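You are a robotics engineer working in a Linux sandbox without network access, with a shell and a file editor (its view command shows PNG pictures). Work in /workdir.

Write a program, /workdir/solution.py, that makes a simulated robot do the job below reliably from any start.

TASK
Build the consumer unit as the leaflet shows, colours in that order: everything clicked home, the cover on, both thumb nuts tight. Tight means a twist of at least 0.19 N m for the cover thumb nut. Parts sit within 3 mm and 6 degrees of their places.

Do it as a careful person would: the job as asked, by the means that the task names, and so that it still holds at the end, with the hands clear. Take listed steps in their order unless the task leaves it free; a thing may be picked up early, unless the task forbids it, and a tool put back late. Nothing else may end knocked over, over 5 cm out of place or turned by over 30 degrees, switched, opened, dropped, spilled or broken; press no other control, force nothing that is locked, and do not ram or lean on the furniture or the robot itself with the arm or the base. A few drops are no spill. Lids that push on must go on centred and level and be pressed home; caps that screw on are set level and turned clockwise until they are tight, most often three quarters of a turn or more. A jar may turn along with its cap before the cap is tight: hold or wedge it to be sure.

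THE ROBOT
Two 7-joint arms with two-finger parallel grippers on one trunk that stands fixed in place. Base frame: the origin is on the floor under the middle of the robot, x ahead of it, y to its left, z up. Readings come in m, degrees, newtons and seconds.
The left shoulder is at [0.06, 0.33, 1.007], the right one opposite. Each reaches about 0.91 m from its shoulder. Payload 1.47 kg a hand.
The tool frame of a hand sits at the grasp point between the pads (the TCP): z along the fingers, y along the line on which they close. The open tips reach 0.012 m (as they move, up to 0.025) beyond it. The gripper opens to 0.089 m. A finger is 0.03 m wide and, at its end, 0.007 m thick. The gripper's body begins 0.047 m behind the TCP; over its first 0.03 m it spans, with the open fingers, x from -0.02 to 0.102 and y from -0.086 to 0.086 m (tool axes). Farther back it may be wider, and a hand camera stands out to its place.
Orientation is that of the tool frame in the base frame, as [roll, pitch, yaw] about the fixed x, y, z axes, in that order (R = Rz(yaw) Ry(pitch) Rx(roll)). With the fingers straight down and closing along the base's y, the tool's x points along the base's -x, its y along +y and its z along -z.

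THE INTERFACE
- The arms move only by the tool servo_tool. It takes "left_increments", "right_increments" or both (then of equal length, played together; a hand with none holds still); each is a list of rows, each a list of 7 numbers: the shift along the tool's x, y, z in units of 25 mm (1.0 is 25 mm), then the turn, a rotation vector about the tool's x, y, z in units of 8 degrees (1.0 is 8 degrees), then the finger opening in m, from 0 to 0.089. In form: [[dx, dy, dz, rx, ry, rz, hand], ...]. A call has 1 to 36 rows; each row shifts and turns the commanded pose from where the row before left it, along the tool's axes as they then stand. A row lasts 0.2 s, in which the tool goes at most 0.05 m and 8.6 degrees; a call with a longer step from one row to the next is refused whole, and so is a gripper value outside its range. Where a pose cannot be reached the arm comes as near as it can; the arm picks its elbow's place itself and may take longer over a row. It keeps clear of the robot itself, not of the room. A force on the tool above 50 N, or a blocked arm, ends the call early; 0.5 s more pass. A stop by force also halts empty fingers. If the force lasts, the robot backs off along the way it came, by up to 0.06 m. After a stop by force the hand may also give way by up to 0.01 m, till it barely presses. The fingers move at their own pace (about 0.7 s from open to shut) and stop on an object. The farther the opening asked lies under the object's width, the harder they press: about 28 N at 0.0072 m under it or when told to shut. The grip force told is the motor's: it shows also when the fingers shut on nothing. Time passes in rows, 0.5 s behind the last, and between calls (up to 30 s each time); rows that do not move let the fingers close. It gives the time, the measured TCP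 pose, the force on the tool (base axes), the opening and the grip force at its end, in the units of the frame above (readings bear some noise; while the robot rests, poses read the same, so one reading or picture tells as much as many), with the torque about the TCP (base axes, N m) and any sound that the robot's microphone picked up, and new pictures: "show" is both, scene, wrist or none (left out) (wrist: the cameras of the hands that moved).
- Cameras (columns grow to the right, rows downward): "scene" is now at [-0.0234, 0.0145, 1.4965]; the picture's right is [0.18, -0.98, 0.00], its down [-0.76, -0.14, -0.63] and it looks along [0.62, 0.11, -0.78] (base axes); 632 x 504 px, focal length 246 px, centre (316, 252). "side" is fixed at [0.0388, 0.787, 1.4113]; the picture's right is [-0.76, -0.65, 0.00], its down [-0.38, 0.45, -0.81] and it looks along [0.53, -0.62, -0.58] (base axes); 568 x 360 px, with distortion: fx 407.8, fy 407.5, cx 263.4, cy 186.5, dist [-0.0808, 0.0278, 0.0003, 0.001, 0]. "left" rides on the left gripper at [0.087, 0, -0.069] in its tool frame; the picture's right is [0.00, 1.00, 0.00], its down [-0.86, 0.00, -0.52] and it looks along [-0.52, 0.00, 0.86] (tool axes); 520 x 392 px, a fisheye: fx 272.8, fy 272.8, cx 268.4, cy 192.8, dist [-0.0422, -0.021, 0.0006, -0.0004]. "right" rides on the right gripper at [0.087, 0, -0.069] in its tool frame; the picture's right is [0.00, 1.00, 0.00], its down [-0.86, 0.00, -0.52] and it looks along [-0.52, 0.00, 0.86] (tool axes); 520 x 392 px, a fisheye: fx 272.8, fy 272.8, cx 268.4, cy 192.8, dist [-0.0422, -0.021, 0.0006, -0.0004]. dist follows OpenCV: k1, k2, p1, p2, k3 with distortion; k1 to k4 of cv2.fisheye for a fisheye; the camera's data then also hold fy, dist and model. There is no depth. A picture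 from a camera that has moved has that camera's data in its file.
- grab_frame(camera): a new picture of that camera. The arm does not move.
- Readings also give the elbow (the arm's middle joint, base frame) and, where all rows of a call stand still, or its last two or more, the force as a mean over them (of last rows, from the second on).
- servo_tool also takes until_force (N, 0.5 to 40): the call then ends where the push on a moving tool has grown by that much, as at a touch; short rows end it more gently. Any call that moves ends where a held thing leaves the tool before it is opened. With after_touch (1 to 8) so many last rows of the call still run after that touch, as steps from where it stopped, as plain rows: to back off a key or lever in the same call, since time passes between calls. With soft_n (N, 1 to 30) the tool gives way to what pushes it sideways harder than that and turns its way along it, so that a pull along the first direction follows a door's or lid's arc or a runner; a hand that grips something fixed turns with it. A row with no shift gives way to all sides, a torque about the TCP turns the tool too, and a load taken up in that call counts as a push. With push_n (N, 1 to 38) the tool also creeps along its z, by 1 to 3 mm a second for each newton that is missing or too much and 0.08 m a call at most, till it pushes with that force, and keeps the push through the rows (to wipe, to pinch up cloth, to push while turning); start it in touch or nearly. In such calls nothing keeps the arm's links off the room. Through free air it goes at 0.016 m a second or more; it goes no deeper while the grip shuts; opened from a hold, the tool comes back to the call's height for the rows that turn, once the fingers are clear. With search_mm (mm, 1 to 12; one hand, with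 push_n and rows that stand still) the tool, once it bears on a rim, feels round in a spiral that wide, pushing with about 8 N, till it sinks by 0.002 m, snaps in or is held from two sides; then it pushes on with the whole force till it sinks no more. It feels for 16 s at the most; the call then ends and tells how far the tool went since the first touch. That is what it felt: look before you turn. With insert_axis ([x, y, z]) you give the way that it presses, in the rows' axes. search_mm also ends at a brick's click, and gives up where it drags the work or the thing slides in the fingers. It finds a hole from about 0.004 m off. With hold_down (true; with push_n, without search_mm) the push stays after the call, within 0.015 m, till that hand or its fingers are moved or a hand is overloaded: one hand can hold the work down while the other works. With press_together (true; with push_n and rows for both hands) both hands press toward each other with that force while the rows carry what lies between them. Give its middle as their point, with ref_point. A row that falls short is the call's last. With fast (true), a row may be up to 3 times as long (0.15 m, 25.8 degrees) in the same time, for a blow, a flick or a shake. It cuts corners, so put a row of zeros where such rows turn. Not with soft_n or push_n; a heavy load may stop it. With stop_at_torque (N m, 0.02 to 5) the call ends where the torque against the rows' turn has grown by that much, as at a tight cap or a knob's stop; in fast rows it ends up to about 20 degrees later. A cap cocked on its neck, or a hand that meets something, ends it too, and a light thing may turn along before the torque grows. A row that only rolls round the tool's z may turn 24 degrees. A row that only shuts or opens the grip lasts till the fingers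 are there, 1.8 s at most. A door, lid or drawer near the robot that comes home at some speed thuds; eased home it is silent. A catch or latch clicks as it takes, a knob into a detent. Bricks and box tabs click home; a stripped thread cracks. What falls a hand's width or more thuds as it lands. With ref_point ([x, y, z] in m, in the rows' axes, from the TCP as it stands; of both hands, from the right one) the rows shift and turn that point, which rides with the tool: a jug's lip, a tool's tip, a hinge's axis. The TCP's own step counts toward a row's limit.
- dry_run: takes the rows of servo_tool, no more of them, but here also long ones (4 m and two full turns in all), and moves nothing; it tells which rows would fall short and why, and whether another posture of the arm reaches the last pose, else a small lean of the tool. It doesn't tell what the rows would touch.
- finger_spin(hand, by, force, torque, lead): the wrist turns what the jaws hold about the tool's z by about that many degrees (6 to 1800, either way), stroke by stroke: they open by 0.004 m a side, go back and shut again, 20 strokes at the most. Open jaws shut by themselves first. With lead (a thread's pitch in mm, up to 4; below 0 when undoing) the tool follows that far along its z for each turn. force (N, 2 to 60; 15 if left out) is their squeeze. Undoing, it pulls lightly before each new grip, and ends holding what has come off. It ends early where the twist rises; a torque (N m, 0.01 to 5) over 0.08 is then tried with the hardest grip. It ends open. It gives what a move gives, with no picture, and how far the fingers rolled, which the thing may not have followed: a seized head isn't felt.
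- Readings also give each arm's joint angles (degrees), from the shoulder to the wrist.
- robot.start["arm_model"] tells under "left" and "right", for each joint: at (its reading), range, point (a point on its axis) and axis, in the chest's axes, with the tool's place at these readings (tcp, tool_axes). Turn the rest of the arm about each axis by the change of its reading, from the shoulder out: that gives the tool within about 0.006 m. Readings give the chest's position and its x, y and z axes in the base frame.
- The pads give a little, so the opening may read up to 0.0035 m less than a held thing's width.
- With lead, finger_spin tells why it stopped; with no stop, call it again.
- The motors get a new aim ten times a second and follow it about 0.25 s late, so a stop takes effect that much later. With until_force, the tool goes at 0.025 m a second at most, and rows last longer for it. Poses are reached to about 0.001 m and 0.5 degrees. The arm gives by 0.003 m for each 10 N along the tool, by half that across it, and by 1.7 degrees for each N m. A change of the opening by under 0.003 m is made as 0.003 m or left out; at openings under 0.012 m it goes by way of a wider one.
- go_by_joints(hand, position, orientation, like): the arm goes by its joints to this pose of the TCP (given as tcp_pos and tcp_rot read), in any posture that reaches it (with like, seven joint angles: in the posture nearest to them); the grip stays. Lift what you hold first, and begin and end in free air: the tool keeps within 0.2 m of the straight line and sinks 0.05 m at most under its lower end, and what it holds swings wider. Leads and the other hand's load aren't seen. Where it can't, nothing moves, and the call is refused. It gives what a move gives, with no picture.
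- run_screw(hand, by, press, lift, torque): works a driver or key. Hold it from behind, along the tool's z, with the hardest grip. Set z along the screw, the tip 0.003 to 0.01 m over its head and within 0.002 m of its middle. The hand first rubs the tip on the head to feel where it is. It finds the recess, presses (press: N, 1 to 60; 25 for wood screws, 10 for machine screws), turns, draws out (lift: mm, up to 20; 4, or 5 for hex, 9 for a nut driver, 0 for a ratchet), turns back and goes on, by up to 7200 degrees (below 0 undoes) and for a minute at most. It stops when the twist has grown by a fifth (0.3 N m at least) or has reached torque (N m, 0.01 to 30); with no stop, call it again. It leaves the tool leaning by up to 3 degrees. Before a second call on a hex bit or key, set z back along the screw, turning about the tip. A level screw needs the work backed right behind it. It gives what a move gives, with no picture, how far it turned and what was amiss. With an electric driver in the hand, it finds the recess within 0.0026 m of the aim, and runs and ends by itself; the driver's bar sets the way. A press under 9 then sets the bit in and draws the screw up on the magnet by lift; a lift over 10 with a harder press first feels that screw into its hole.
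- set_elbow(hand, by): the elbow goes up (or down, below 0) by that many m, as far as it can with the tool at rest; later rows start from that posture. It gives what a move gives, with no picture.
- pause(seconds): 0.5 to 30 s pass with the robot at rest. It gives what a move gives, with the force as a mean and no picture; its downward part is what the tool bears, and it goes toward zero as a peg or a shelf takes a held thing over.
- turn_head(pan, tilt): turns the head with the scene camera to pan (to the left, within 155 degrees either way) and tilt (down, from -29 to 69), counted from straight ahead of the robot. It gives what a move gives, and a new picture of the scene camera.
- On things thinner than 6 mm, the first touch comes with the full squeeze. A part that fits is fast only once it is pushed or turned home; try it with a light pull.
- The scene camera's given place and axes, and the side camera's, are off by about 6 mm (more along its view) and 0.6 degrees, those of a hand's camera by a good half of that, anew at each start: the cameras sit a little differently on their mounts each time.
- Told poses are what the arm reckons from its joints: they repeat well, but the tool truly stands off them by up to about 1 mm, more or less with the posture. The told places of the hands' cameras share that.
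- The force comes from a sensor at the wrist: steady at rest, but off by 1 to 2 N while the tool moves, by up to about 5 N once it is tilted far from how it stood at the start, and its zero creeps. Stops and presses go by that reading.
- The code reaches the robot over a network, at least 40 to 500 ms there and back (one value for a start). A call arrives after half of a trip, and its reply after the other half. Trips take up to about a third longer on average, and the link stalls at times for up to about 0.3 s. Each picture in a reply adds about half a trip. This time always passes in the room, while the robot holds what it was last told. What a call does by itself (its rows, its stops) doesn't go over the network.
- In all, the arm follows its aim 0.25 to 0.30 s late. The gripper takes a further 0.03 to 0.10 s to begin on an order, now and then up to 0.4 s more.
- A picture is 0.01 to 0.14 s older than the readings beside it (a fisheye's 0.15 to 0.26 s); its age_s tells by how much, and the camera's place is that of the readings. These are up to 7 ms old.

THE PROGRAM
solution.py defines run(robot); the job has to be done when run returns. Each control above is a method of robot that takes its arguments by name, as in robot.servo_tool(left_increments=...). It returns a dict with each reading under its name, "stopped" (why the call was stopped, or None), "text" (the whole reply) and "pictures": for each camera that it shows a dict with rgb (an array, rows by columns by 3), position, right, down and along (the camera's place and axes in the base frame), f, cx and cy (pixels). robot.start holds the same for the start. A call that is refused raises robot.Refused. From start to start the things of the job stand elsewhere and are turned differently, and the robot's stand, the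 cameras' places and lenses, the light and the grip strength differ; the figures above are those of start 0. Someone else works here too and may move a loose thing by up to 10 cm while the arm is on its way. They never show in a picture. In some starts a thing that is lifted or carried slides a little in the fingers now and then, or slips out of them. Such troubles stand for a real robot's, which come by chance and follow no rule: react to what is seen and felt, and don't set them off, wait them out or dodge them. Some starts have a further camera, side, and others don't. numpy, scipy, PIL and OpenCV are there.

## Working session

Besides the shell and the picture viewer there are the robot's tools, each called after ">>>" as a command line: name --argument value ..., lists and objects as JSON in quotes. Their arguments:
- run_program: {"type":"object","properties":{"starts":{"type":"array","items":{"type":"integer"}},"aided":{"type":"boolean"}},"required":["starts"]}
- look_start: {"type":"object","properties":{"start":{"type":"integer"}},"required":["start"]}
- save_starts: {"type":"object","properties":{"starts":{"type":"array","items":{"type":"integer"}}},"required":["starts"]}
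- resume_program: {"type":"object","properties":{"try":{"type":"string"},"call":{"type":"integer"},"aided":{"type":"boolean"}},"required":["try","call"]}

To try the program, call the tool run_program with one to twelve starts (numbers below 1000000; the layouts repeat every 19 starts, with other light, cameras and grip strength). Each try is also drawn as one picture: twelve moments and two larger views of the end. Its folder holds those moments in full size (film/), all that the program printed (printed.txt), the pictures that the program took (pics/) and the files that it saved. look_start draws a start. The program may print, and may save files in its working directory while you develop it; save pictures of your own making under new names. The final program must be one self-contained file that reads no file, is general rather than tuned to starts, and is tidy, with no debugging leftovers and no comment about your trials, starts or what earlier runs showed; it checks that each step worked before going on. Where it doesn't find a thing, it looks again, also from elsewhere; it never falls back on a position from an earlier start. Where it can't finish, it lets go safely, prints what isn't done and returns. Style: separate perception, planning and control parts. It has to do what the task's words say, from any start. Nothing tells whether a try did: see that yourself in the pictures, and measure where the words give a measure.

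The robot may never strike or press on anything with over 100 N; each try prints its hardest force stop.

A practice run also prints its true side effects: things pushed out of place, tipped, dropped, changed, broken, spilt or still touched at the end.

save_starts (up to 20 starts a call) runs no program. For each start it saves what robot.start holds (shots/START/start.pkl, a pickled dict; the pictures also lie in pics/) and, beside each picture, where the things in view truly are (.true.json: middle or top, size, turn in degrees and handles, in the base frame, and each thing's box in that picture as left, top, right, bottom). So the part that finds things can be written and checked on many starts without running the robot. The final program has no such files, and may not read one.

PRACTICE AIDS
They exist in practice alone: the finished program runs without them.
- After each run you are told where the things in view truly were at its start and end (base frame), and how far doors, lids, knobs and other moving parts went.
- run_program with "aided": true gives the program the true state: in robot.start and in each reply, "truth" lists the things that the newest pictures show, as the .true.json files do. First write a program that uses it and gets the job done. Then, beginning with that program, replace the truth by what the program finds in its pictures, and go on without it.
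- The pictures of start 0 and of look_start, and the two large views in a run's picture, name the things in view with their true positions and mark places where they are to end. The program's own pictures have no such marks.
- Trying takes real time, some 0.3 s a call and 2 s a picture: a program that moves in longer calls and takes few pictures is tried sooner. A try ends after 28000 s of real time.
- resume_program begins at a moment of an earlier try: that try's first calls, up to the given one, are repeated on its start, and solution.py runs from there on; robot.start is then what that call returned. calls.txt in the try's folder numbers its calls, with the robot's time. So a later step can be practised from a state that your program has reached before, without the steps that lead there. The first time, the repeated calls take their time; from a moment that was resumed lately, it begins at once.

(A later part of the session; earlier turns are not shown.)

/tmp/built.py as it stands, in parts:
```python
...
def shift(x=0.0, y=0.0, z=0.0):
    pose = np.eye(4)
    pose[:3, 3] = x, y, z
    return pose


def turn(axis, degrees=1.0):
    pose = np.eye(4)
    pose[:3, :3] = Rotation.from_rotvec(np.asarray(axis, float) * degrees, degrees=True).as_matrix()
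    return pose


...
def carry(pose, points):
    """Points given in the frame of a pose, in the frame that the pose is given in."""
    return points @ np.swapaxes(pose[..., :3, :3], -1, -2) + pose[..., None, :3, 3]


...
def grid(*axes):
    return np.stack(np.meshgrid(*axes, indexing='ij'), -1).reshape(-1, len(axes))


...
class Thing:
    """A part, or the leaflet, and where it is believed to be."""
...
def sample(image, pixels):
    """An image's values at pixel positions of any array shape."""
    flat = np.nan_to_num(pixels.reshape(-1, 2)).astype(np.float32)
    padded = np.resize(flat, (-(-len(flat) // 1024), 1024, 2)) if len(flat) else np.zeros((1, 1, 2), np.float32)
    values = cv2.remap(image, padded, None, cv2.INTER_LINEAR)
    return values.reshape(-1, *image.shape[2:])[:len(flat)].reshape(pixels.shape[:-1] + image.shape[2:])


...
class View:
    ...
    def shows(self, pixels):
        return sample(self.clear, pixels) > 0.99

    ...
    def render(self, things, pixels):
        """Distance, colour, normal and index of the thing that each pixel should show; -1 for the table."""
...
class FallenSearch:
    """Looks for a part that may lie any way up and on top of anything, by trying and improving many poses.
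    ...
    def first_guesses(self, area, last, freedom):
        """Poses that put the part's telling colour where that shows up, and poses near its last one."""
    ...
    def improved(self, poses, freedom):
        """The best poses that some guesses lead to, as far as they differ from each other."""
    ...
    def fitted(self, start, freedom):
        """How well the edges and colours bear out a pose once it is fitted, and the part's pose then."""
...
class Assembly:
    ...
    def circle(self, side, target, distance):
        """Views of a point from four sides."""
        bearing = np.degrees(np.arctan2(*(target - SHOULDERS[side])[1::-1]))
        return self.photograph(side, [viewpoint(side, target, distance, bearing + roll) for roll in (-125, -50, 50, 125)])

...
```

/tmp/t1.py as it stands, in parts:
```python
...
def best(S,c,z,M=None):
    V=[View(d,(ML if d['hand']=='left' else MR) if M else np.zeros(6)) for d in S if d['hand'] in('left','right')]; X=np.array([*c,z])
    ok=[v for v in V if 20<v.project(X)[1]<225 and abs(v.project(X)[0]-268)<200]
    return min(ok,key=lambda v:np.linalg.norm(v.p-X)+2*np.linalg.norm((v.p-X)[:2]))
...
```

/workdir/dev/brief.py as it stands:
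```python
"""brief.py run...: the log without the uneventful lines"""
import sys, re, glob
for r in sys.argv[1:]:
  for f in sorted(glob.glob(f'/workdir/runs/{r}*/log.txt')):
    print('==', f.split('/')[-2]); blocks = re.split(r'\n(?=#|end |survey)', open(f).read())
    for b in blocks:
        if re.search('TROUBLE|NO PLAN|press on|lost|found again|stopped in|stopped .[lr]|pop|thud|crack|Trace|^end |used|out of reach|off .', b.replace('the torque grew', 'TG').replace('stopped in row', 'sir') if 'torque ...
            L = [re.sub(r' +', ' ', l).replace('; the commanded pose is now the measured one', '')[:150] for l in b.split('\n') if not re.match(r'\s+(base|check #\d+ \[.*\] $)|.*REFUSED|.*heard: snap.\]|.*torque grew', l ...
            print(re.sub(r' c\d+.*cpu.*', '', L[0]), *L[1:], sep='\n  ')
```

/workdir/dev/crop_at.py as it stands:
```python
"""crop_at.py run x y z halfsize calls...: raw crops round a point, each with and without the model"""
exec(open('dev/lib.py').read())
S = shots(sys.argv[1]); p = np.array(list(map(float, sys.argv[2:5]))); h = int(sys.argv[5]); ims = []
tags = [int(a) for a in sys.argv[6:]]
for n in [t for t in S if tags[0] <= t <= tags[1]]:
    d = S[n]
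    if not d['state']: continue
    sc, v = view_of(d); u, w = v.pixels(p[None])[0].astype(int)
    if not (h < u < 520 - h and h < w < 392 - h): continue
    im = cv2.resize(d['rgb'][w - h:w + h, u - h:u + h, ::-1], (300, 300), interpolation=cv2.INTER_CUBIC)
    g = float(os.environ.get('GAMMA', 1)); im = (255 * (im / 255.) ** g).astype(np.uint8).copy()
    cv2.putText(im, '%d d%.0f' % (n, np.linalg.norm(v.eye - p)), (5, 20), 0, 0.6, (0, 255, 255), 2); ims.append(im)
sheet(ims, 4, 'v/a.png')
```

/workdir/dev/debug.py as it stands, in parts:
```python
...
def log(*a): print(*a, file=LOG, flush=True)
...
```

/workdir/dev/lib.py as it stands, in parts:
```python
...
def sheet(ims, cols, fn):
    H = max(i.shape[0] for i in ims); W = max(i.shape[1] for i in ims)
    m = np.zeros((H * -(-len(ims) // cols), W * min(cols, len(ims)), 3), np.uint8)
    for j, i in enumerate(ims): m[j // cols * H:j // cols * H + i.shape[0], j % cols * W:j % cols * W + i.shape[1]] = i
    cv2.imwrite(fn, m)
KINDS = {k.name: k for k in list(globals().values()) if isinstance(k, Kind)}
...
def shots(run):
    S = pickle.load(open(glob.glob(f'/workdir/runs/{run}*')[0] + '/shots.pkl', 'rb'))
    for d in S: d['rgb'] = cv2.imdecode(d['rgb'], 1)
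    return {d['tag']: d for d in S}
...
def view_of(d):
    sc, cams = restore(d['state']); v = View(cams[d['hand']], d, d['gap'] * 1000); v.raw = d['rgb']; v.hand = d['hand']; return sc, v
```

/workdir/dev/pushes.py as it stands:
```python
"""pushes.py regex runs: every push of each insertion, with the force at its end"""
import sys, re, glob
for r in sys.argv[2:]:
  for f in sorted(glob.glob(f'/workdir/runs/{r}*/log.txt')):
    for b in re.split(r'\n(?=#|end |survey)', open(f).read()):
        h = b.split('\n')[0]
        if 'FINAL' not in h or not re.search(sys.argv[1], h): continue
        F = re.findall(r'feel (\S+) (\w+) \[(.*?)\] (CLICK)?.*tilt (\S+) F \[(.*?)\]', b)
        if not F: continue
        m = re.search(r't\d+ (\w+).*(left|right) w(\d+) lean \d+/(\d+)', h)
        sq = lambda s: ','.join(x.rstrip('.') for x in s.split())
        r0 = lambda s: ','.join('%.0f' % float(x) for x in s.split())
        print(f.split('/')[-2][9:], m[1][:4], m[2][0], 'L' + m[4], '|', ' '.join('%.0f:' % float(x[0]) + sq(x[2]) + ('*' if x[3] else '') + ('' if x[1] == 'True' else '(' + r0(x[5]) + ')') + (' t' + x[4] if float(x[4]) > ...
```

View /workdir/v/a.png

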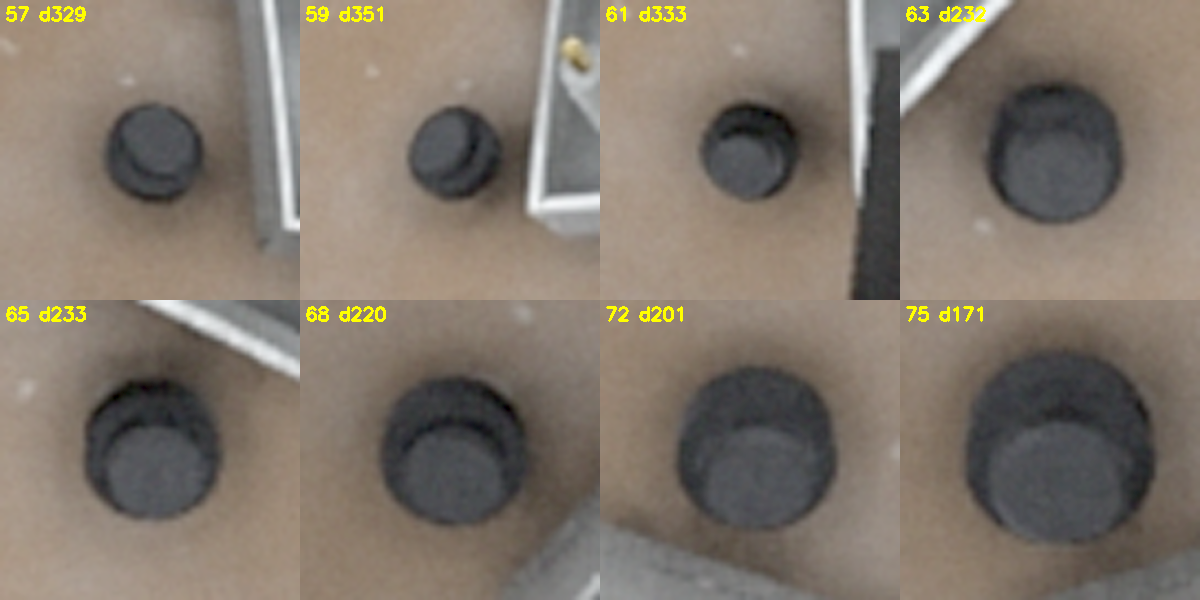

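```bash
cd /workdir && export OMP_NUM_THREADS=1 OPENBLAS_NUM_THREADS=1 && GAMMA=0.6 python dev/crop_at.py 030_start78 588 200 751 34 25 50; cp v/a.png v/b.png; grep -l "fallen.*\|found again.*grommet" runs/0*/log.txt | wc -l; grep -H "found again.*\(grommet\|nut\|blank\)" runs/0[0-2]*/log.txt runs/030_start7[2467]/log.txt runs/030_start80/log.txt | sed 's/runs.//; s/.log.txt://; s/  */ /g' | cut -c1-150 | tail -50
```

```text
27
025_start44 found again #69 cable grommet [558.9 -19.2] -> [561.7 -49.4 751. ] 0 flat [ 0.3 -0.6 0. ] 0
025_start47 found again #69 cable grommet [514.5 183.4] -> [561. 252.3 751. ] 0 flat [-0. -0.3 0. ] 0
027_start64 found again #665 thumb nut [ 444.3 -116.3] -> [442.1 -77.1 746.9] 2 flat [ 33.9 328.1 0.1] 0
027_start65 found again #803 blanking plate [ 451.2 -373.2] -> [ 451.3 -373. 749.8] 0 flat [-1.3 -0. 0.2] 0
027_start66 found again #556 thumb nut [554.6 -20.4] -> [554. -20.1 746.3] 0 [0.01, -0.04, 1.0] [-1. 0.1 0.7] 0
027_start66 found again #584 thumb nut [554.4 -19.8] -> [467.3 -68.1 746.9] 0 flat [-1.3 0.1 0.1] 0
027_start66 found again #620 thumb nut [467.3 -68.1] -> [467.5 -67.1 746.9] 0 flat [-0.5 0.1 0.1] 0
027_start66 found again #657 thumb nut [467.5 -67.1] -> [468.8 -66.6 746.9] 0 flat [-0.8 -0.4 0.1] 0
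027_start66 found again #693 thumb nut [468.7 -66.6] -> [467.9 -67. 746.9] 0 flat [-0.9 0. 0.1] 0
027_start66 found again #729 thumb nut [467.8 -67. ] -> [469. -66.5 746.9] 0 flat [-1. -0.5 0.1] 0
027_start66 found again #766 thumb nut [468.9 -66.4] -> [469. -67.1 746.9] 0 flat [-1. 0.1 0.1] 0
027_start66 found again #802 thumb nut [469. -67.1] -> [468.7 -65.8 746.7] 0 [0.02, -0.02, 1.0] [-0.7 -0.2 0.3] 0
027_start66 found again #838 thumb nut [468.8 -65.6] -> [468.8 -65.3 746.7] 0 [0.02, -0.0, 1.0] [-0.8 -0.7 0.3] 0
027_start66 found again #874 thumb nut [468.9 -65.2] -> [469.9 -64.9 746.5] 0 [0.02, -0.02, 1.0] [-0.9 -0.1 0.5] 0
027_start66 found again #910 thumb nut [470. -64.7] -> [469.9 -64.6 746.9] 0 flat [-0.9 -0.4 0.1] 0
027_start66 found again #946 thumb nut [470. -64.5] -> [470.5 -63.9 746.9] 0 flat [-0.5 -0.1 0.1] 0
027_start66 found again #982 thumb nut [470.5 -63.9] -> [469.7 -64.2 746.9] 0 flat [-0.7 0.2 0.1] 0
027_start67 found again #702 blanking plate [ 597.8 -213.1] -> [ 505.4 -262. 749.8] 2 flat [ 227.6 -120. 0.2] 0
027_start69 found again #71 cable grommet [620.1 62.7] -> [584. 3.3 751. ] 0 flat [-1. 0.7 2. ] 54
027_start69 found again #165 cable grommet [530. -90.] -> [538.3 -86.9 751. ] 0 flat [-0.3 -0.1 0. ] 0
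027_start69 found again #812 blanking plate [ 646.8 -259.8] -> [ 635.7 -306.7 749.8] 0 flat [ 186.3 -108.3 0.2] 0
027_start69 found again #960 blanking plate [682.5 -72.2] -> None
027_start69 found again #1056 blanking plate False -> None
028_start75 found again #1289 blanking plate [570. -90.] -> [570.3 -88.8 749.8] 0 flat [ 0.7 -0.2 0.2] 0
028_start75 found again #1337 blanking plate [570.3 -88.8] -> [570.2 -87.7 749.8] 0 flat [ 0.8 -0.3 0.2] 0
028_start75 found again #1425 blanking plate [570. -90.] -> [570.5 -88.9 749.8] 0 flat [112.5 183.9 61.2] 0
028_start75 found again #1469 blanking plate [570.5 -88.9] -> [569.9 -88.8 749.8] 0 flat [113.1 183.8 61.2] 0
028_start76 found again #800 blanking plate [ 491.7 -360.7] -> [ 491.6 -360.5 749.8] 0 flat [157.4 8.5 0.2] 0
028_start76 found again #831 blanking plate [ 648.4 -350.3] -> [ 648.7 -350.5 749.8] 0 flat [ 0.3 -0.5 0.2] 0
028_start76 found again #872 blanking plate [ 491.6 -360.5] -> [ 491. -360.5 749.8] 0 flat [158. 9.5 0.2] 0
028_start76 found again #942 blanking plate [ 491. -360.5] -> [ 491.1 -359.9 749.8] 0 flat [192.9 403.9 61.2] 0
028_start76 found again #991 blanking plate [ 491.1 -359.9] -> [ 491.3 -359.3 749.8] 0 flat [192.7 403.3 61.2] 0
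028_start76 found again #1038 blanking plate [ 491.3 -359.3] -> [ 490.9 -359.1 749.8] 0 flat [193.1 403.1 61.2] 0
028_start76 found again #1079 blanking plate [ 490.9 -359.1] -> [ 490.9 -357.5 749.8] 0 flat [193.1 401.5 61.2] 0
028_start76 found again #1128 blanking plate [540. -90.] -> [539. -88.5 749.8] 0 flat [145. 132.5 61.2] 0
028_start76 found again #1172 blanking plate [539. -88.5] -> [539.7 -87.3 749.8] 0 flat [144.3 131.3 61.2] 0
028_start76 found again #1219 blanking plate [539.7 -87.3] -> [538.9 -86.6 749.8] 0 flat [145.1 130.6 61.2] 0
028_start76 found again #1263 blanking plate [538.9 -86.6] -> [538.6 -85.3 749.8] 0 flat [145.4 129.3 61.2] 0
028_start76 found again #1307 blanking plate [538.6 -85.3] -> [538.8 -83.9 749.8] 0 flat [145.2 127.9 61.2] 0
028_start76 found again #1363 blanking plate [538.8 -83.9] -> [537.6 -83.7 749.8] 0 flat [146.4 127.7 61.2] 0
028_start76 found again #1407 blanking plate [537.6 -83.7] -> [537. -83.3 749.8] 0 flat [147. 127.3 61.2] 0
028_start76 found again #1451 blanking plate [537. -83.3] -> [537.1 -82.7 749.8] 0 flat [146.9 126.7 61.2] 0
028_start78 found again #916 blanking plate [ 497.5 -298.5] -> [ 497.3 -299.5 749.8] 0 flat [-0.3 -0.5 0.2] 0
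028_start78 found again #978 blanking plate [ 497.3 -299.5] -> [ 497.5 -299.6 749.8] 0 flat [ 0.5 -0.4 0.2] 0
028_start78 found again #1019 blanking plate [ 497.5 -299.6] -> [ 496.1 -301.3 749.8] 0 flat [-0.1 0.3 0.2] 0
028_start78 found again #1060 blanking plate [ 496.1 -301.3] -> [ 496.8 -300.5 749.8] 0 flat [0.2 0.5 0.2] 0
028_start78 found again #1101 blanking plate [ 496.8 -300.5] -> [ 497.4 -300. 749.8] 0 flat [-0.4 0. 0.2] 0
030_start76 found again #812 blanking plate [ 648.4 -350.2] -> [ 649.2 -350.5 749.8] 0 flat [ 0.8 -0.5 0.2] 0
030_start76 found again #876 blanking plate [ 649.2 -350.5] -> [ 649.5 -350.8 749.8] 0 flat [ 0.5 -1.2 0.2] 0
030_start77 found again #744 blanking plate [ 727.4 -173.5] -> [ 760.5 -191.8 748.6] 1 flat [-0.5 -0.2 0.4] 90
```

View /workdir/v/b.png

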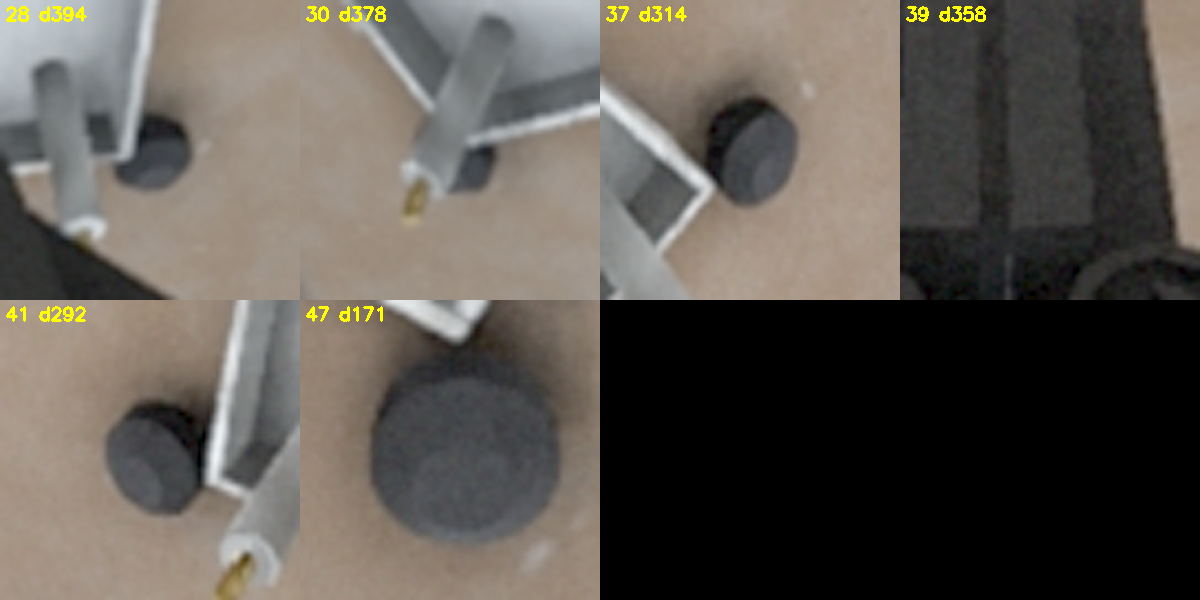

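```bash
cd /workdir && export OMP_NUM_THREADS=1 OPENBLAS_NUM_THREADS=1 && ls dev; cat > dev/shade.py <<'EOF'
"""shade.py run:call:kind ... candidates of the close search with their shading scores"""
exec(open('dev/lib.py').read())
def shading_(views, thing, others):
    misfit = spread = 0
    for view in views:
        corners = view.pixels(carry(thing.pose, thing.kind.shape.corners))
        pixels = grid(*(np.arange(low, high) for low, high in zip(corners.min(0).clip(0).round(), corners.max(0).clip(0, 600))))
        pixels = pixels[view.shows(pixels)]
        if not len(pixels): continue
        renders = [view.render([thing, *others], pixels + d) for d in ([0, 0], [1.5, 0], [-1.5, 0], [0, 1.5], [0, -1.5])]
        inside = np.all([r[3] == 0 for r in renders], 0)
        if inside.sum() < 30: continue
        normals = np.mean([r[2] for r in renders], 0)[inside] @ thing.pose[:3, :3].T
        bright = np.log(sample(view.rgb, pixels[inside]).mean(1) + 0.02)
        terms = np.c_[normals, np.ones(len(normals))]
        misfit += np.var(bright - terms @ np.linalg.lstsq(terms, bright, rcond=None)[0]); spread += np.var(bright)
    return 1 - misfit / max(spread, 1e-9)
for a in sys.argv[1:]:
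    r, n, k = a.split(':'); n = int(n); S = shots(r); tags = [t for t in S if t <= n][-4:]
    kind = next(v for name, v in KINDS.items() if k in name)
    views = [view_of(S[t])[1] for t in tags]; sc = view_of(S[tags[-1]])[0]
    m = re.search(r'found again #%d .*-> \[(.*?)\](.*)' % n, open(glob.glob(f'runs/{r}*/log.txt')[0]).read()); c = np.array(m[1].split(), float)
    known = [t for t in sc.known() if not (t.kind is kind and np.linalg.norm(t.centre - c) < 25)]
    F = FallenSearch(kind, views, known, sc.level); area = c[:2] + np.array([[-60], [60]]); last = shift(*c[:2], 740); found = []
    for freedom, odds in ((Z, 1.0), (np.ones(3), 0.7)):
        for start in F.improved(F.first_guesses(area, last, freedom), freedom)[:6]:
            score, pose = F.fitted(start, freedom); found.append((odds * score, pose))
    print(a, 'logged', m[2])
    for score, pose in sorted(found, key=lambda f: -f[0])[:7]:
        if score > 0.03: print('   %.2f tilt %3.0f  R2 %.2f' % (score, np.degrees(np.arccos(pose[2, 2].clip(-1, 1))), shading_(views, Thing(kind, pose), known)), (Thing(kind, pose).centre - c).round(1))
EOF
python dev/shade.py 030_start78:72:grommet 030_start78:113:grommet 027_start69:71:grommet 027_start69:165:grommet 025_start44:69:grommet 025_start47:69:grommet
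```

```text
ba.py
base.py
brief.py
cam.py
chk_give.py
cov6.py
crop_at.py
debug.py
dims.py
e1.py
e10.py
e2.py
e3.py
e4.py
e5.py
e6.py
e7.py
e8.py
e9.py
ed.py
err_check.py
err_hand.py
fit.py
fitbase.py
fitk.py
fitparts.py
ins.py
kin.py
lib.py
mem.py
mem2.py
mem3.py
mk.py
plan_all.py
plan_flip.py
pushes.py
see_all.py
sheet.py
show.py
show2.py
show3.py
show4.py
truth_of.py
up.py
x_drift.py
x_elbow.py
x_map.py
x_short.py
x_stiff.py
x_tight.py
030_start78:72:grommet logged  0 flat [0.8 1.1 0. ] 180
   0.70 tilt   0  R2 0.64 [ 0.  -0.  -1.2]
   0.44 tilt   3  R2 0.64 [ 0.  -0.  -1.3]
   0.27 tilt  13  R2 0.69 [ 0.  -0.  -1.4]
   0.26 tilt  29  R2 0.62 [ 0.1  0.  -0.7]
   0.25 tilt  59  R2 0.48 [-0.3  0.6 -0.3]
   0.25 tilt  48  R2 0.57 [-0.4  0.1 -0.4]
   0.22 tilt  90  R2 0.53 [ 0.2  0.8 -0.7]
030_start78:113:grommet logged  0 flat [0.3 0.7 0. ] 180
   0.69 tilt   0  R2 0.67 [ 0.   0.  -1.6]
   0.44 tilt   2  R2 0.65 [-0.   0.1 -1.5]
   0.23 tilt  44  R2 0.62 [ 0.2 -0.1 -0.7]
   0.22 tilt  59  R2 0.55 [ 0.2  0.9 -0.5]
   0.21 tilt  45  R2 0.60 [-0.4  0.3 -0.7]
   0.21 tilt  34  R2 0.65 [ 0.2  0.2 -0.3]
   0.19 tilt  90  R2 0.55 [ 0.1  1.1 -1.3]
027_start69:71:grommet logged  0 flat [-1.   0.7  2. ] 54
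   0.38 tilt   0  R2 0.57 [ 0.  -0.  -0.5]
   0.26 tilt  51  R2 0.53 [-0.9  0.3  1.6]
   0.23 tilt  27  R2 0.58 [-1.   0.4  1.4]
   0.21 tilt  90  R2 0.47 [-1.1  0.2  0.7]
   0.21 tilt  21  R2 0.68 [0.6 0.  1.7]
   0.20 tilt  13  R2 0.60 [ 0.5 -0.2  1.2]
   0.19 tilt  90  R2 0.50 [-0.6  0.4  0.3]
027_start69:165:grommet logged  0 flat [-0.3 -0.1  0. ] 0
   0.82 tilt   0  R2 0.79 [-0.  -0.  -0.3]
   0.55 tilt   1  R2 0.79 [-0.  -0.  -0.3]
   0.51 tilt   3  R2 0.78 [ 0.  -0.  -0.3]
   0.30 tilt  60  R2 0.52 [-0.8  0.4  0.7]
   0.29 tilt  45  R2 0.59 [0.3 0.1 0.1]
   0.29 tilt  46  R2 0.54 [-0.5 -0.   0.1]
   0.27 tilt  90  R2 0.34 [-0.6  0.7  0.1]
025_start44:69:grommet logged  0 flat [ 0.3 -0.6  0. ] 0
   0.55 tilt   0  R2 0.86 [-0.  -0.  -0.8]
   0.24 tilt  33  R2 0.52 [-0.4  0.1  0.2]
   0.23 tilt  39  R2 0.65 [ 0.2 -0.3  0.3]
   0.21 tilt  57  R2 0.73 [ 0.1 -0.3 -0.2]
   0.20 tilt  46  R2 0.63 [-0.4  0.  -0.2]
   0.20 tilt  90  R2 0.63 [ 0.4 -0.7 -0.6]
   0.19 tilt  90  R2 0.43 [-0.4  0.9 -0.8]
025_start47:69:grommet logged  0 flat [-0.  -0.3  0. ] 0
   0.77 tilt   0  R2 0.69 [-0.  0.  0.]
   0.53 tilt   1  R2 0.70 [ 0. -0.  0.]
   0.51 tilt   4  R2 0.68 [-0.   0.1  0. ]
   0.31 tilt  43  R2 0.40 [0.2 0.2 0.7]
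   0.28 tilt  37  R2 0.43 [-0.   0.1  0.3]
   0.26 tilt  90  R2 0.43 [-0.4 -0.8  0.6]
   0.25 tilt  52  R2 0.58 [-0.1 -0.4  0.6]
```

```bash
cd /workdir && python dev/pushes.py 'blank' 030 | cut -c1-260; python dev/brief.py 030_start76 030_start77 030_start80 030_start72 030_start74 | grep -v "feel\|inhand" | cut -c1-140
```

```text
72 blan r L0 | 7:-0.7,0.4,0.7 22:-0.7,0.3,0.7 t1.4 31:-1,0.7,-1.3* t2.2 
72 blan r L0 | 7:-0.6,0.3,0.7 22:-0.9,0.3,-0.9* t1.7 
74 blan r L0 | 7:-0.4,0.5,1.7 22:-0.6,0.7,0.4* t1.4 
74 blan r L0 | 7:-0.3,0.5,0.4 22:-0.1,0.4,-0.7* t1.6 
76 blan r L10 | 7:-0.2,0.5,1.4 22:0.2,0.8,1.3 t2.1 31:0.1,0.8,-2.4* t2.8 
76 blan r L10 | 7:1.4,1.8,11.2 7:1.2,-1.1,11.2 7:1.5,0.3,10.8 7:1.3,2.7,10.8 7:1.4,0.1,10.8 7:1.3,1.8,11 7:1.1,1.7,11.2 
76 blan r L10 | 7:-0,0.3,10.9 7:-0,-0.6,10.5 7:1.5,0.2,1.7 22:2.1,0.3,-0.9* t2.3 
77 blan r L0 | 7:-0.6,0,0.9 22:-1.1,0,-0.9* t1.6 
77 blan r L0 | 7:-0.3,-0.1,5.9 10:-0.2,-0.2,0.2 22:-0.3,-0.1,0.2 t1.1 31:-0.7,0.4,-2.2* t1.9 
80 blan r L0 | 7:0.5,0.5,1.4 22:0.4,0.4,-0.1* t1.5 
80 blan r L0 | 7:-0.3,0.6,1.6 22:0,0.5,0.5* t1.5 
== 030_start76
#43 t97 cable grommet r0 [502. 157.] left w27 lean 0/0 roll 21/16 FINAL tip [4.1 0. 9.2]
#92 t230 neutral bar r1 [553. 90.] left w80 lean 60/30 roll 12/-86 -> [540. 90.] tip [0. 7.6 5.5]
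   check #98 lost ['neutral bar']
   fallen #108 0.63 [507.4 -1.3 748.6] [-0.0, -1.0, -0.0]
   fallen #116 0.73 [506.6 -1.3 746.1] [-0.0, -1.0, 0.0]
   found again #116 neutral bar [552.2 90. ] -> [506.6 -1.3 747. ] 1 flat [ 1.4 -0.7 -0. ] 90
#167 t406 earth bar r0 [540. 180.] left w80 lean 10/10 roll 45/21 FINAL tip [-0. 14.3 6.9]
#185 t445 main switch r2 [ 885. -253.] right w45 lean 45/45 roll -88/74 -> [540. 90.] tip [15.1 0. 51.7]
   TROUBLE in pick_up the fingers met something on their way down
   fallen #203 0.41 [ 854.6 -228.9 757.1] [1.0, 0.0, -0.0]
   fallen #211 0.56 [ 855. -229.2 757.1] [1.0, -0.0, -0.0]
   found again #211 main switch [ 884.6 -253.4] -> [ 855. -229.2 757.6] 2 flat [ 1. -1.8 0.4] 90
#310 t741 earth leakage module r0 [540. 90.] left w45 lean 0/0 roll 42/104 FINAL tip [ 3.7 0. 50. ]
#423 t1016 yellow breaker r0 [540. 0.] left w45 lean 0/0 roll 34/-69 FINAL tip [12.4 0. 50. ]
#763 t1823 blanking plate r0 [ 492. -361.] right w28 lean 10/10 roll 79/66 FINAL tip [-8.7 0. 12.3]
#781 t1866 blanking plate r0 [ 648. -350.] right w28 lean 10/10 roll -74/67 FINAL tip [ 8.8 0. 13.1]
   TROUBLE in install the part has turned in the fingers
   fallen #804 0.41 [ 649.2 -350. 749.8] [-0.0, 0.0, 1.0]
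   fallen #812 0.47 [ 649.2 -350.5 749.4] [0.0, -0.0, 1.0]
   found again #812 blanking plate [ 648.4 -350.2] -> [ 649.2 -350.5 749.8] 0 flat [ 0.8 -0.5 0.2] 0
#812 t1937 blanking plate r0 [ 649. -350.] right w28 lean 10/10 roll -52/-113 FINAL tip [ 8.8 0. 13.1]
   TROUBLE in click_home the part does not go into its seat
   fallen #868 0.36 [ 649.8 -350.8 748.4] [0.0, -0.0, 1.0]
   fallen #876 0.49 [ 649.5 -350.8 749.4] [-0.0, 0.0, 1.0]
   found again #876 blanking plate [ 649.2 -350.5] -> [ 649.5 -350.8 749.8] 0 flat [ 0.5 -1.2 0.2] 0
#876 t2069 blanking plate r0 [ 649. -351.] right w28 lean 10/10 roll 107/-113 FINAL tip [ 8.8 0. 13.1]
end #899 t2126 cpu 162 loose [] unlatched 0
  
== 030_start77
#43 t93 cable grommet r0 [ 751. -348.] right w27 lean 0/0 roll -103/-35 FINAL tip [-4.1 0. 9.2]
#93 t232 neutral bar r0 [540. 0.] left w80 lean 10/10 roll 44/21 FINAL tip [-0. 7.3 8.2]
#165 t388 earth bar r0 [540. 195.] left w80 lean 20/20 roll 80/35 FINAL tip [0. 8.2 8.3]
   press on earth bar
   pressed left lean 19 True
#205 t486 main switch r0 [540. 105.] left w45 lean 0/0 roll 25/108 FINAL tip [ 0. 0. 50.]
#293 t685 earth leakage module r0 [540. 105.] left w45 lean 0/0 roll 25/112 FINAL tip [ 3.7 0. 50. ]
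#408 t960 green breaker r0 [ 587. -281.] right w45 lean 0/0 roll 89/66 FINAL tip [12.4 0. 50. ]
#698 t1647 blanking plate r0 [ 492. -355.] right w28 lean 0/0 roll 45/67 FINAL tip [-8.7 0. 11.5]
#715 t1681 blanking plate r0 [ 744. -432.] right w28 lean 0/0 roll -31/68 FINAL tip [-8.7 0. 11.5]
   #726 go_by_joints ['stopped (right hand): the held thing left the tool']
   TROUBLE in swing stopped (right hand): the held thing left the tool
   fallen #736 0.54 [ 761.1 -191.1 747.2] [-1.0, 0.0, 0.0]
   fallen #744 0.33 [ 760.5 -191.8 747.2] [-1.0, -0.0, 0.0]
   found again #744 blanking plate [ 727.4 -173.5] -> [ 760.5 -191.8 748.6] 1 flat [-0.5 -0.2 0.4] 90
#774 t1810 blanking plate r0 [ 540. -180.] right w28 lean 0/0 roll 74/68 FINAL tip [-8.7 0. 11.5]
end #796 t1858 cpu 121 loose [] unlatched 0
  
== 030_start80
#61 t159 cable grommet r0 [769. -75.] right w27 lean 10/10 roll -5/-36 FINAL tip [-6.2 0. 12.8]
#108 t259 neutral bar r0 [490. -60.] left w14 lean 0/0 roll -63/-68 FINAL tip [0. 0. 8.]
#142 t323 earth bar r0 [480. 85.] right w14 lean 0/0 roll 91/66 FINAL tip [-4.4 0. 8. ]
#162 t366 main switch r1 [ 699. -213.] right w82 lean 0/0 roll -31/98 -> [ 725. -277.] tip [14. 0. 28.6]
   check #167 lost ['main switch']
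   fallen #175 0.42 [ 823. -272.8 757.6] [-1.0, -0.0, 0.0]
   fallen #183 0.54 [ 822.8 -272.8 757.2] [-1.0, 0.0, 0.0]
   found again #183 main switch [ 700.2 -210. ] -> [ 822.8 -272.8 757.7] 2 flat [-0.8 -1.2 0.3] 90
#209 t490 main switch r0 [490. -60.] left w45 lean 0/0 roll 27/113 FINAL tip [ 0. 0. 50.]
#404 t919 cover r0 [625. 390.] left w28 lean 20/20 roll 14/53 FINAL tip [131.2 -8.8 31.1]
   confirm #431 True [ 1. 1382.] [ 0. 0. 0. 0. 0. -0.] [-0.3 0.1 0.5] 0
#667 t1550 blanking plate r0 [ 488. -396.] right w28 lean 0/0 roll 17/69 FINAL tip [-8.7 0. 11.5]
end #705 t1616 cpu 113 loose [] unlatched 0
  
== 030_start72
#43 t75 cable grommet r0 [481. -47.] left w27 lean 0/0 roll 42/21 FINAL tip [4.1 0. 9.2]
#60 t134 cable grommet r0 [ 589. -230.] right w27 lean 0/0 roll 19/-34 FINAL tip [4.1 0. 9.2]
#94 t195 neutral bar r0 [590. 315.] left w80 lean 0/0 roll 78/14 FINAL tip [0. 8.9 8. ]
#133 t263 earth bar r0 [540. 90.] left w80 lean 10/10 roll 36/25 FINAL tip [-0. 14.3 6.9]
   press on earth bar
   pressed left lean 9 True
#181 t355 main switch r0 [540. 90.] left w45 lean 0/0 roll 42/103 FINAL tip [ 0. 0. 50.]
#257 t502 earth leakage module r0 [540. 90.] left w45 lean 0/0 roll 27/108 FINAL tip [ 3.7 0. 50. ]
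#668 t1366 blanking plate r0 [ 484. -241.] right w28 lean 0/0 roll -12/63 FINAL tip [-8.7 0. 11.5]
#703 t1425 blanking plate r0 [ 630. -180.] right w28 lean 0/0 roll 31/64 FINAL tip [-8.7 0. 11.5]
end #722 t1456 cpu 90 loose [] unlatched 0
  
== 030_start74
#43 t86 cable grommet r0 [561. 18.] left w27 lean 0/0 roll 32/25 FINAL tip [4.1 0. 9.2]
#109 t249 earth bar r0 [540. 0.] left w80 lean 20/20 roll 78/35 FINAL tip [0. 8.2 8.3]
   press on earth bar
   pressed left lean 19 True
#170 t386 main switch r0 [540. 0.] left w45 lean 0/0 roll 35/107 FINAL tip [ 0. 0. 50.]
#267 t590 earth leakage module r0 [540. -5.] left w45 lean 0/0 roll 35/112 FINAL tip [ 3.7 0. 50. ]
#285 t635 purple breaker r0 [ 654. -253.] right w45 lean 10/10 roll 85/65 FINAL tip [12. 0. 49.8]
#319 t722 blue breaker r0 [ 798. -271.] right w45 lean 20/20 roll 78/77 FINAL tip [10. 0. 53.]
#367 t830 green breaker r0 [ 509. -237.] right w45 lean 0/0 roll 83/66 FINAL tip [12.4 0. 50. ]
#687 t1541 blanking plate r0 [ 463. -388.] right w28 lean 0/0 roll 49/68 FINAL tip [-8.7 0. 11.5]
end #707 t1577 cpu 106 loose [] unlatched 0
  
```

```bash
cd /workdir && export OMP_NUM_THREADS=1 OPENBLAS_NUM_THREADS=1 && python - <<'EOF'
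s = open('dev/shade.py').read()
s = s[:s.index("    for score, pose in sorted(found")] + '''    best = max(found, key=lambda f: f[0]); out = [best]
    for axis in (X, Y): out.append(F.fitted(best[1] @ shift(*kind.shape.centre) @ turn(axis, 180), Z))
    for score, pose in out:
        print('   %.2f tilt %3.0f  R2 %.2f' % (score, np.degrees(np.arccos(pose[2, 2].clip(-1, 1))), shading_(views, Thing(kind, pose), known)), (Thing(kind, pose).centre - c).round(1))
'''
open('dev/shade2.py', 'w').write(s)
EOF
(python dev/shade2.py 030_start78:72:grommet 030_start78:113:grommet 030_start78:168:grommet 027_start69:71:grommet 027_start69:165:grommet 025_start44:69:grommet 025_start47:69:grommet > /tmp/s1.txt &  python dev/shade2.py 027_start64:665:nut 027_start66:556:nut 027_start66:584:nut 027_start67:702:blank 027_start69:812:blank 030_start77:744:blank 030_start76:812:blank > /tmp/s2.txt; wait); cat /tmp/s1.txt /tmp/s2.txt; awk '/^#781/,/^#876/' runs/030_start76/log.txt | grep -v REFUSED | cut -c1-150 | head -32
```

```text
030_start78:72:grommet logged  0 flat [0.8 1.1 0. ] 180
   0.70 tilt   0  R2 0.64 [ 0.  -0.  -1.2]
   0.35 tilt 180  R2 0.44 [ 0.   0.  -0.7]
   0.36 tilt 180  R2 0.44 [ 0.   0.  -0.7]
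030_start78:113:grommet logged  0 flat [0.3 0.7 0. ] 180
   0.69 tilt   0  R2 0.67 [ 0.   0.  -1.6]
   0.35 tilt 180  R2 0.45 [-0.   0.1 -1.2]
   0.36 tilt 180  R2 0.45 [-0.   0.1 -1.2]
030_start78:168:grommet logged  0 flat
   0.74 tilt   0  R2 0.65 [ 0.  -0.  -1.2]
   0.37 tilt 180  R2 0.44 [-0.   0.  -0.7]
   0.37 tilt 180  R2 0.44 [-0.   0.  -0.7]
027_start69:71:grommet logged  0 flat [-1.   0.7  2. ] 54
   0.38 tilt   0  R2 0.57 [ 0.  -0.  -0.5]
   0.14 tilt 180  R2 0.16 [-0.1  0.2  0.6]
   0.13 tilt 180  R2 0.16 [-0.1  0.2  0.6]
027_start69:165:grommet logged  0 flat [-0.3 -0.1  0. ] 0
   0.82 tilt   0  R2 0.79 [-0.  -0.  -0.3]
   0.40 tilt 180  R2 0.50 [-0.1 -0.   0.1]
   0.41 tilt 180  R2 0.50 [-0.1 -0.   0.1]
025_start44:69:grommet logged  0 flat [ 0.3 -0.6  0. ] 0
   0.55 tilt   0  R2 0.86 [-0.  -0.  -0.8]
   0.28 tilt 180  R2 0.53 [-0.1 -0.  -0.2]
   0.28 tilt 180  R2 0.53 [-0.1 -0.  -0.2]
025_start47:69:grommet logged  0 flat [-0.  -0.3  0. ] 0
   0.77 tilt   0  R2 0.69 [-0.  0.  0.]
   0.37 tilt 180  R2 0.45 [-0.  -0.   0.4]
   0.37 tilt 180  R2 0.45 [-0.  -0.   0.4]
027_start64:665:nut logged  2 flat [ 33.9 328.1   0.1] 0
   0.46 tilt 180  R2 0.35 [-0.  0. -1.]
   0.22 tilt   0  R2 0.34 [ 0.1 -0.  -4.6]
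   0.22 tilt   0  R2 0.34 [ 0.1 -0.  -4.6]
027_start66:556:nut logged  0 [0.01, -0.04, 1.0] [-1.   0.1  0.7] 0
   0.38 tilt   4  R2 0.43 [-0.5 -0.4  0.2]
   0.19 tilt 176  R2 0.29 [-0.3 -0.2  4.3]
   0.20 tilt 176  R2 0.29 [-0.3 -0.2  4.3]
027_start66:584:nut logged  0 flat [-1.3  0.1  0.1] 0
   0.65 tilt   0  R2 0.51 [-0.   0.  -0.4]
   0.19 tilt 180  R2 0.35 [-0.1  0.1  3.6]
   0.19 tilt 180  R2 0.35 [-0.1  0.1  3.6]
027_start67:702:blank logged  2 flat [ 227.6 -120.     0.2] 0
   0.27 tilt 180  R2 0.81 [ 0.   0.  -0.9]
   0.11 tilt   0  R2 0.26 [0.2 0.1 3.4]
   0.10 tilt   0  R2 0.26 [0.2 0.1 3.4]
027_start69:812:blank logged  0 flat [ 186.3 -108.3    0.2] 0
   0.51 tilt   0  R2 0.56 [ 0.   0.  -0.8]
   0.10 tilt 180  R2 0.33 [ 0.   0.3 -2.9]
   0.11 tilt 180  R2 0.33 [ 0.   0.3 -2.9]
030_start77:744:blank logged  1 flat [-0.5 -0.2  0.4] 90
   0.33 tilt  90  R2 0.88 [-0.  -0.  -1.4]
   0.06 tilt  90  R2 0.13 [ 0.  -0.  -1.8]
   0.08 tilt  90  R2 0.13 [ 0.  -0.  -1.8]
030_start76:812:blank logged  0 flat [ 0.8 -0.5  0.2] 0
   0.46 tilt   0  R2 0.67 [-0.   0.  -0.4]
   0.11 tilt 180  R2 0.44 [-0.4  0.7 -1.8]
   0.11 tilt 180  R2 0.44 [-0.4  0.7 -1.8]
#781 t1866 blanking plate r0 [ 648. -350.] right w28 lean 10/10 roll -74/67 FINAL tip [ 8.8  0.  13.1] c7.9 cpu1.0
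   check #786 [-0.2  0.   0.   0.   0.  -0.6] 
   inhand [-0.1  0.1  1.5 -0.  -0.7 -0. ] [ 0.1 40. ] NONE true [0.7 0.7 0.4] 0
   TROUBLE in install the part has turned in the fingers
     fallen #804 0.41 [ 649.2 -350.   749.8] [-0.0, 0.0, 1.0]
     fallen #812 0.47 [ 649.2 -350.5  749.4] [0.0, -0.0, 1.0]
   found again #812 blanking plate [ 648.4 -350.2] -> [ 649.2 -350.5  749.8] 0 flat [ 0.8 -0.5  0.2] 0
#812 t1937 blanking plate r0 [ 649. -350.] right w28 lean 10/10 roll -52/-113 FINAL tip [ 8.8  0.  13.1] c8.0 cpu1.0
   check #815 [-0.1 -0.2 -0.   0.  -0.   0.2] 
   inhand [-1.1  0.   1.6  0.1 -3.2 -0.1] [ 1. 16.] used true [ 0.7 -1.3  0.2] 0
   base #821 [-0.4 -0.1 -0. ] [694.7 135.7]
     feel 7 True [ 1.4  1.8 11.2]  gap 28.1 tilt 0.3 F [-0.1 -1.7 -0.3]
     feel 7 True [ 1.2 -1.1 11.2]  gap 28.1 tilt 0.3 F [ 0.6 -1.5  0.2]
     feel 7 True [ 1.5  0.3 10.8]  gap 28.1 tilt 0.3 F [ 0.2 -0.7  1.1]
     feel 7 True [ 1.3  2.7 10.8]  gap 28.1 tilt 0.3 F [ 0.2 -1.1  0.1]
     feel 7 True [ 1.4  0.1 10.8]  gap 28.1 tilt 0.2 F [ 0.5 -1.4  0.2]
     feel 7 True [ 1.3  1.8 11. ]  gap 28.1 tilt 0.2 F [ 0.1 -1.7 -0.2]
     feel 7 True [ 1.1  1.7 11.2]  gap 28.1 tilt 0.3 F [-0.2 -2.   0.4]
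   TROUBLE in click_home the part does not go into its seat
     feel 5 False [378.4 -27.  -53.1]  gap 28.1 tilt 0.3 F [ 0.5 -0.7  0.6]
     feel 3 True [378.4 -26.5 -59.1]  gap 28.1 tilt 0.2 F [ 0.5 -0.7  1. ]
     fallen #868 0.36 [ 649.8 -350.8  748.4] [0.0, -0.0, 1.0]
     fallen #876 0.49 [ 649.5 -350.8  749.4] [-0.0, 0.0, 1.0]
   found again #876 blanking plate [ 649.2 -350.5] -> [ 649.5 -350.8  749.8] 0 flat [ 0.5 -1.2  0.2] 0
#876 t2069 blanking plate r0 [ 649. -351.] right w28 lean 10/10 roll 107/-113 FINAL tip [ 8.8  0.  13.1] c8.0 cpu1.0
```

```bash
cd /workdir && export OMP_NUM_THREADS=1 OPENBLAS_NUM_THREADS=1 && cat > dev/shade3.py <<'EOF'
exec(open('dev/lib.py').read())
ims = []
for a in sys.argv[1:]:
    r, n, k = a.split(':'); n = int(n); S = shots(r); tags = [t for t in S if t <= n][-4:]
    views = [view_of(S[t])[1] for t in tags]
    m = re.search(r'found again #%d .*-> \[(.*?)\](.*)' % n, open(glob.glob(f'runs/{r}*/log.txt')[0]).read()); c = np.array(m[1].split(), float)
    ang = np.radians(np.arange(0, 360, 10)); R = np.arange(3, 13.1, 1.0)
    for z in (761., 762):
        P = np.array([np.c_[c[0] + rr * np.cos(ang), c[1] + rr * np.sin(ang), np.full(36, z)] for rr in R])
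        prof = np.mean([np.median(np.log(sample(v.rgb, v.pixels(P)).mean(-1)), 1) for v in views], 0)
        print(a, z, m[2][-4:], np.round(100 * (prof - prof[0])).astype(int))
    for v in views:
        P = np.c_[grid(np.arange(-22, 22, 0.2), np.arange(-22, 22, 0.2)) + c[:2], np.full(220 * 220, 762.)].reshape(220, 220, 3)
        g = sample(v.rgb, v.pixels(P)).mean(-1); im = cv2.cvtColor((255 * np.clip(g / (1.3 * g[105:115, 105:115].mean()), 0, 1)).astype(np.uint8), cv2.COLOR_GRAY2BGR)
        for rr in (7, 9.3):
            for t in ang[::3]: cv2.circle(im, (int(110 + 5 * rr * np.cos(t)), int(110 + 5 * rr * np.sin(t))), 1, (0, 0, 255), -1)
        ims.append(im)
sheet(ims, 4, 'v/a.png')
EOF
python dev/shade3.py 030_start78:72:grommet 027_start69:71:grommet 027_start69:165:grommet 025_start44:69:grommet 025_start47:69:grommet
```

```text
030_start78:72:grommet 761.0  180 [  0  -1  -2  -2  -3 -12 -22 -35 -43 -18  15]
030_start78:72:grommet 762  180 [  0  -1  -1  -1  -4 -12 -20 -27 -36  -8  19]
027_start69:71:grommet 761.0 ] 54 [  0  -1  -1  -4  -8 -13 -16 -17 -14 -15 -13]
027_start69:71:grommet 762 ] 54 [  0  -1  -2  -6  -9 -15 -17 -17 -18 -16 -13]
027_start69:165:grommet 761.0  ] 0 [  0  -1  -1  -2  -6 -10  -8  -6  -2  10  51]
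027_start69:165:grommet 762  ] 0 [ 0 -2 -2 -3 -5 -9 -7 -5 -1 19 58]
025_start44:69:grommet 761.0  ] 0 [  0   0   0  -1  -6 -10 -10  -7  -4   7  22]
025_start44:69:grommet 762  ] 0 [ 0  0 -1 -3 -7 -9 -9 -5 -1 11 25]
025_start47:69:grommet 761.0  ] 0 [ 0 -1 -2 -1  4  8 10 13 16 22 45]
025_start47:69:grommet 762  ] 0 [ 0  0 -1  1  6  9 13 15 17 27 50]
```

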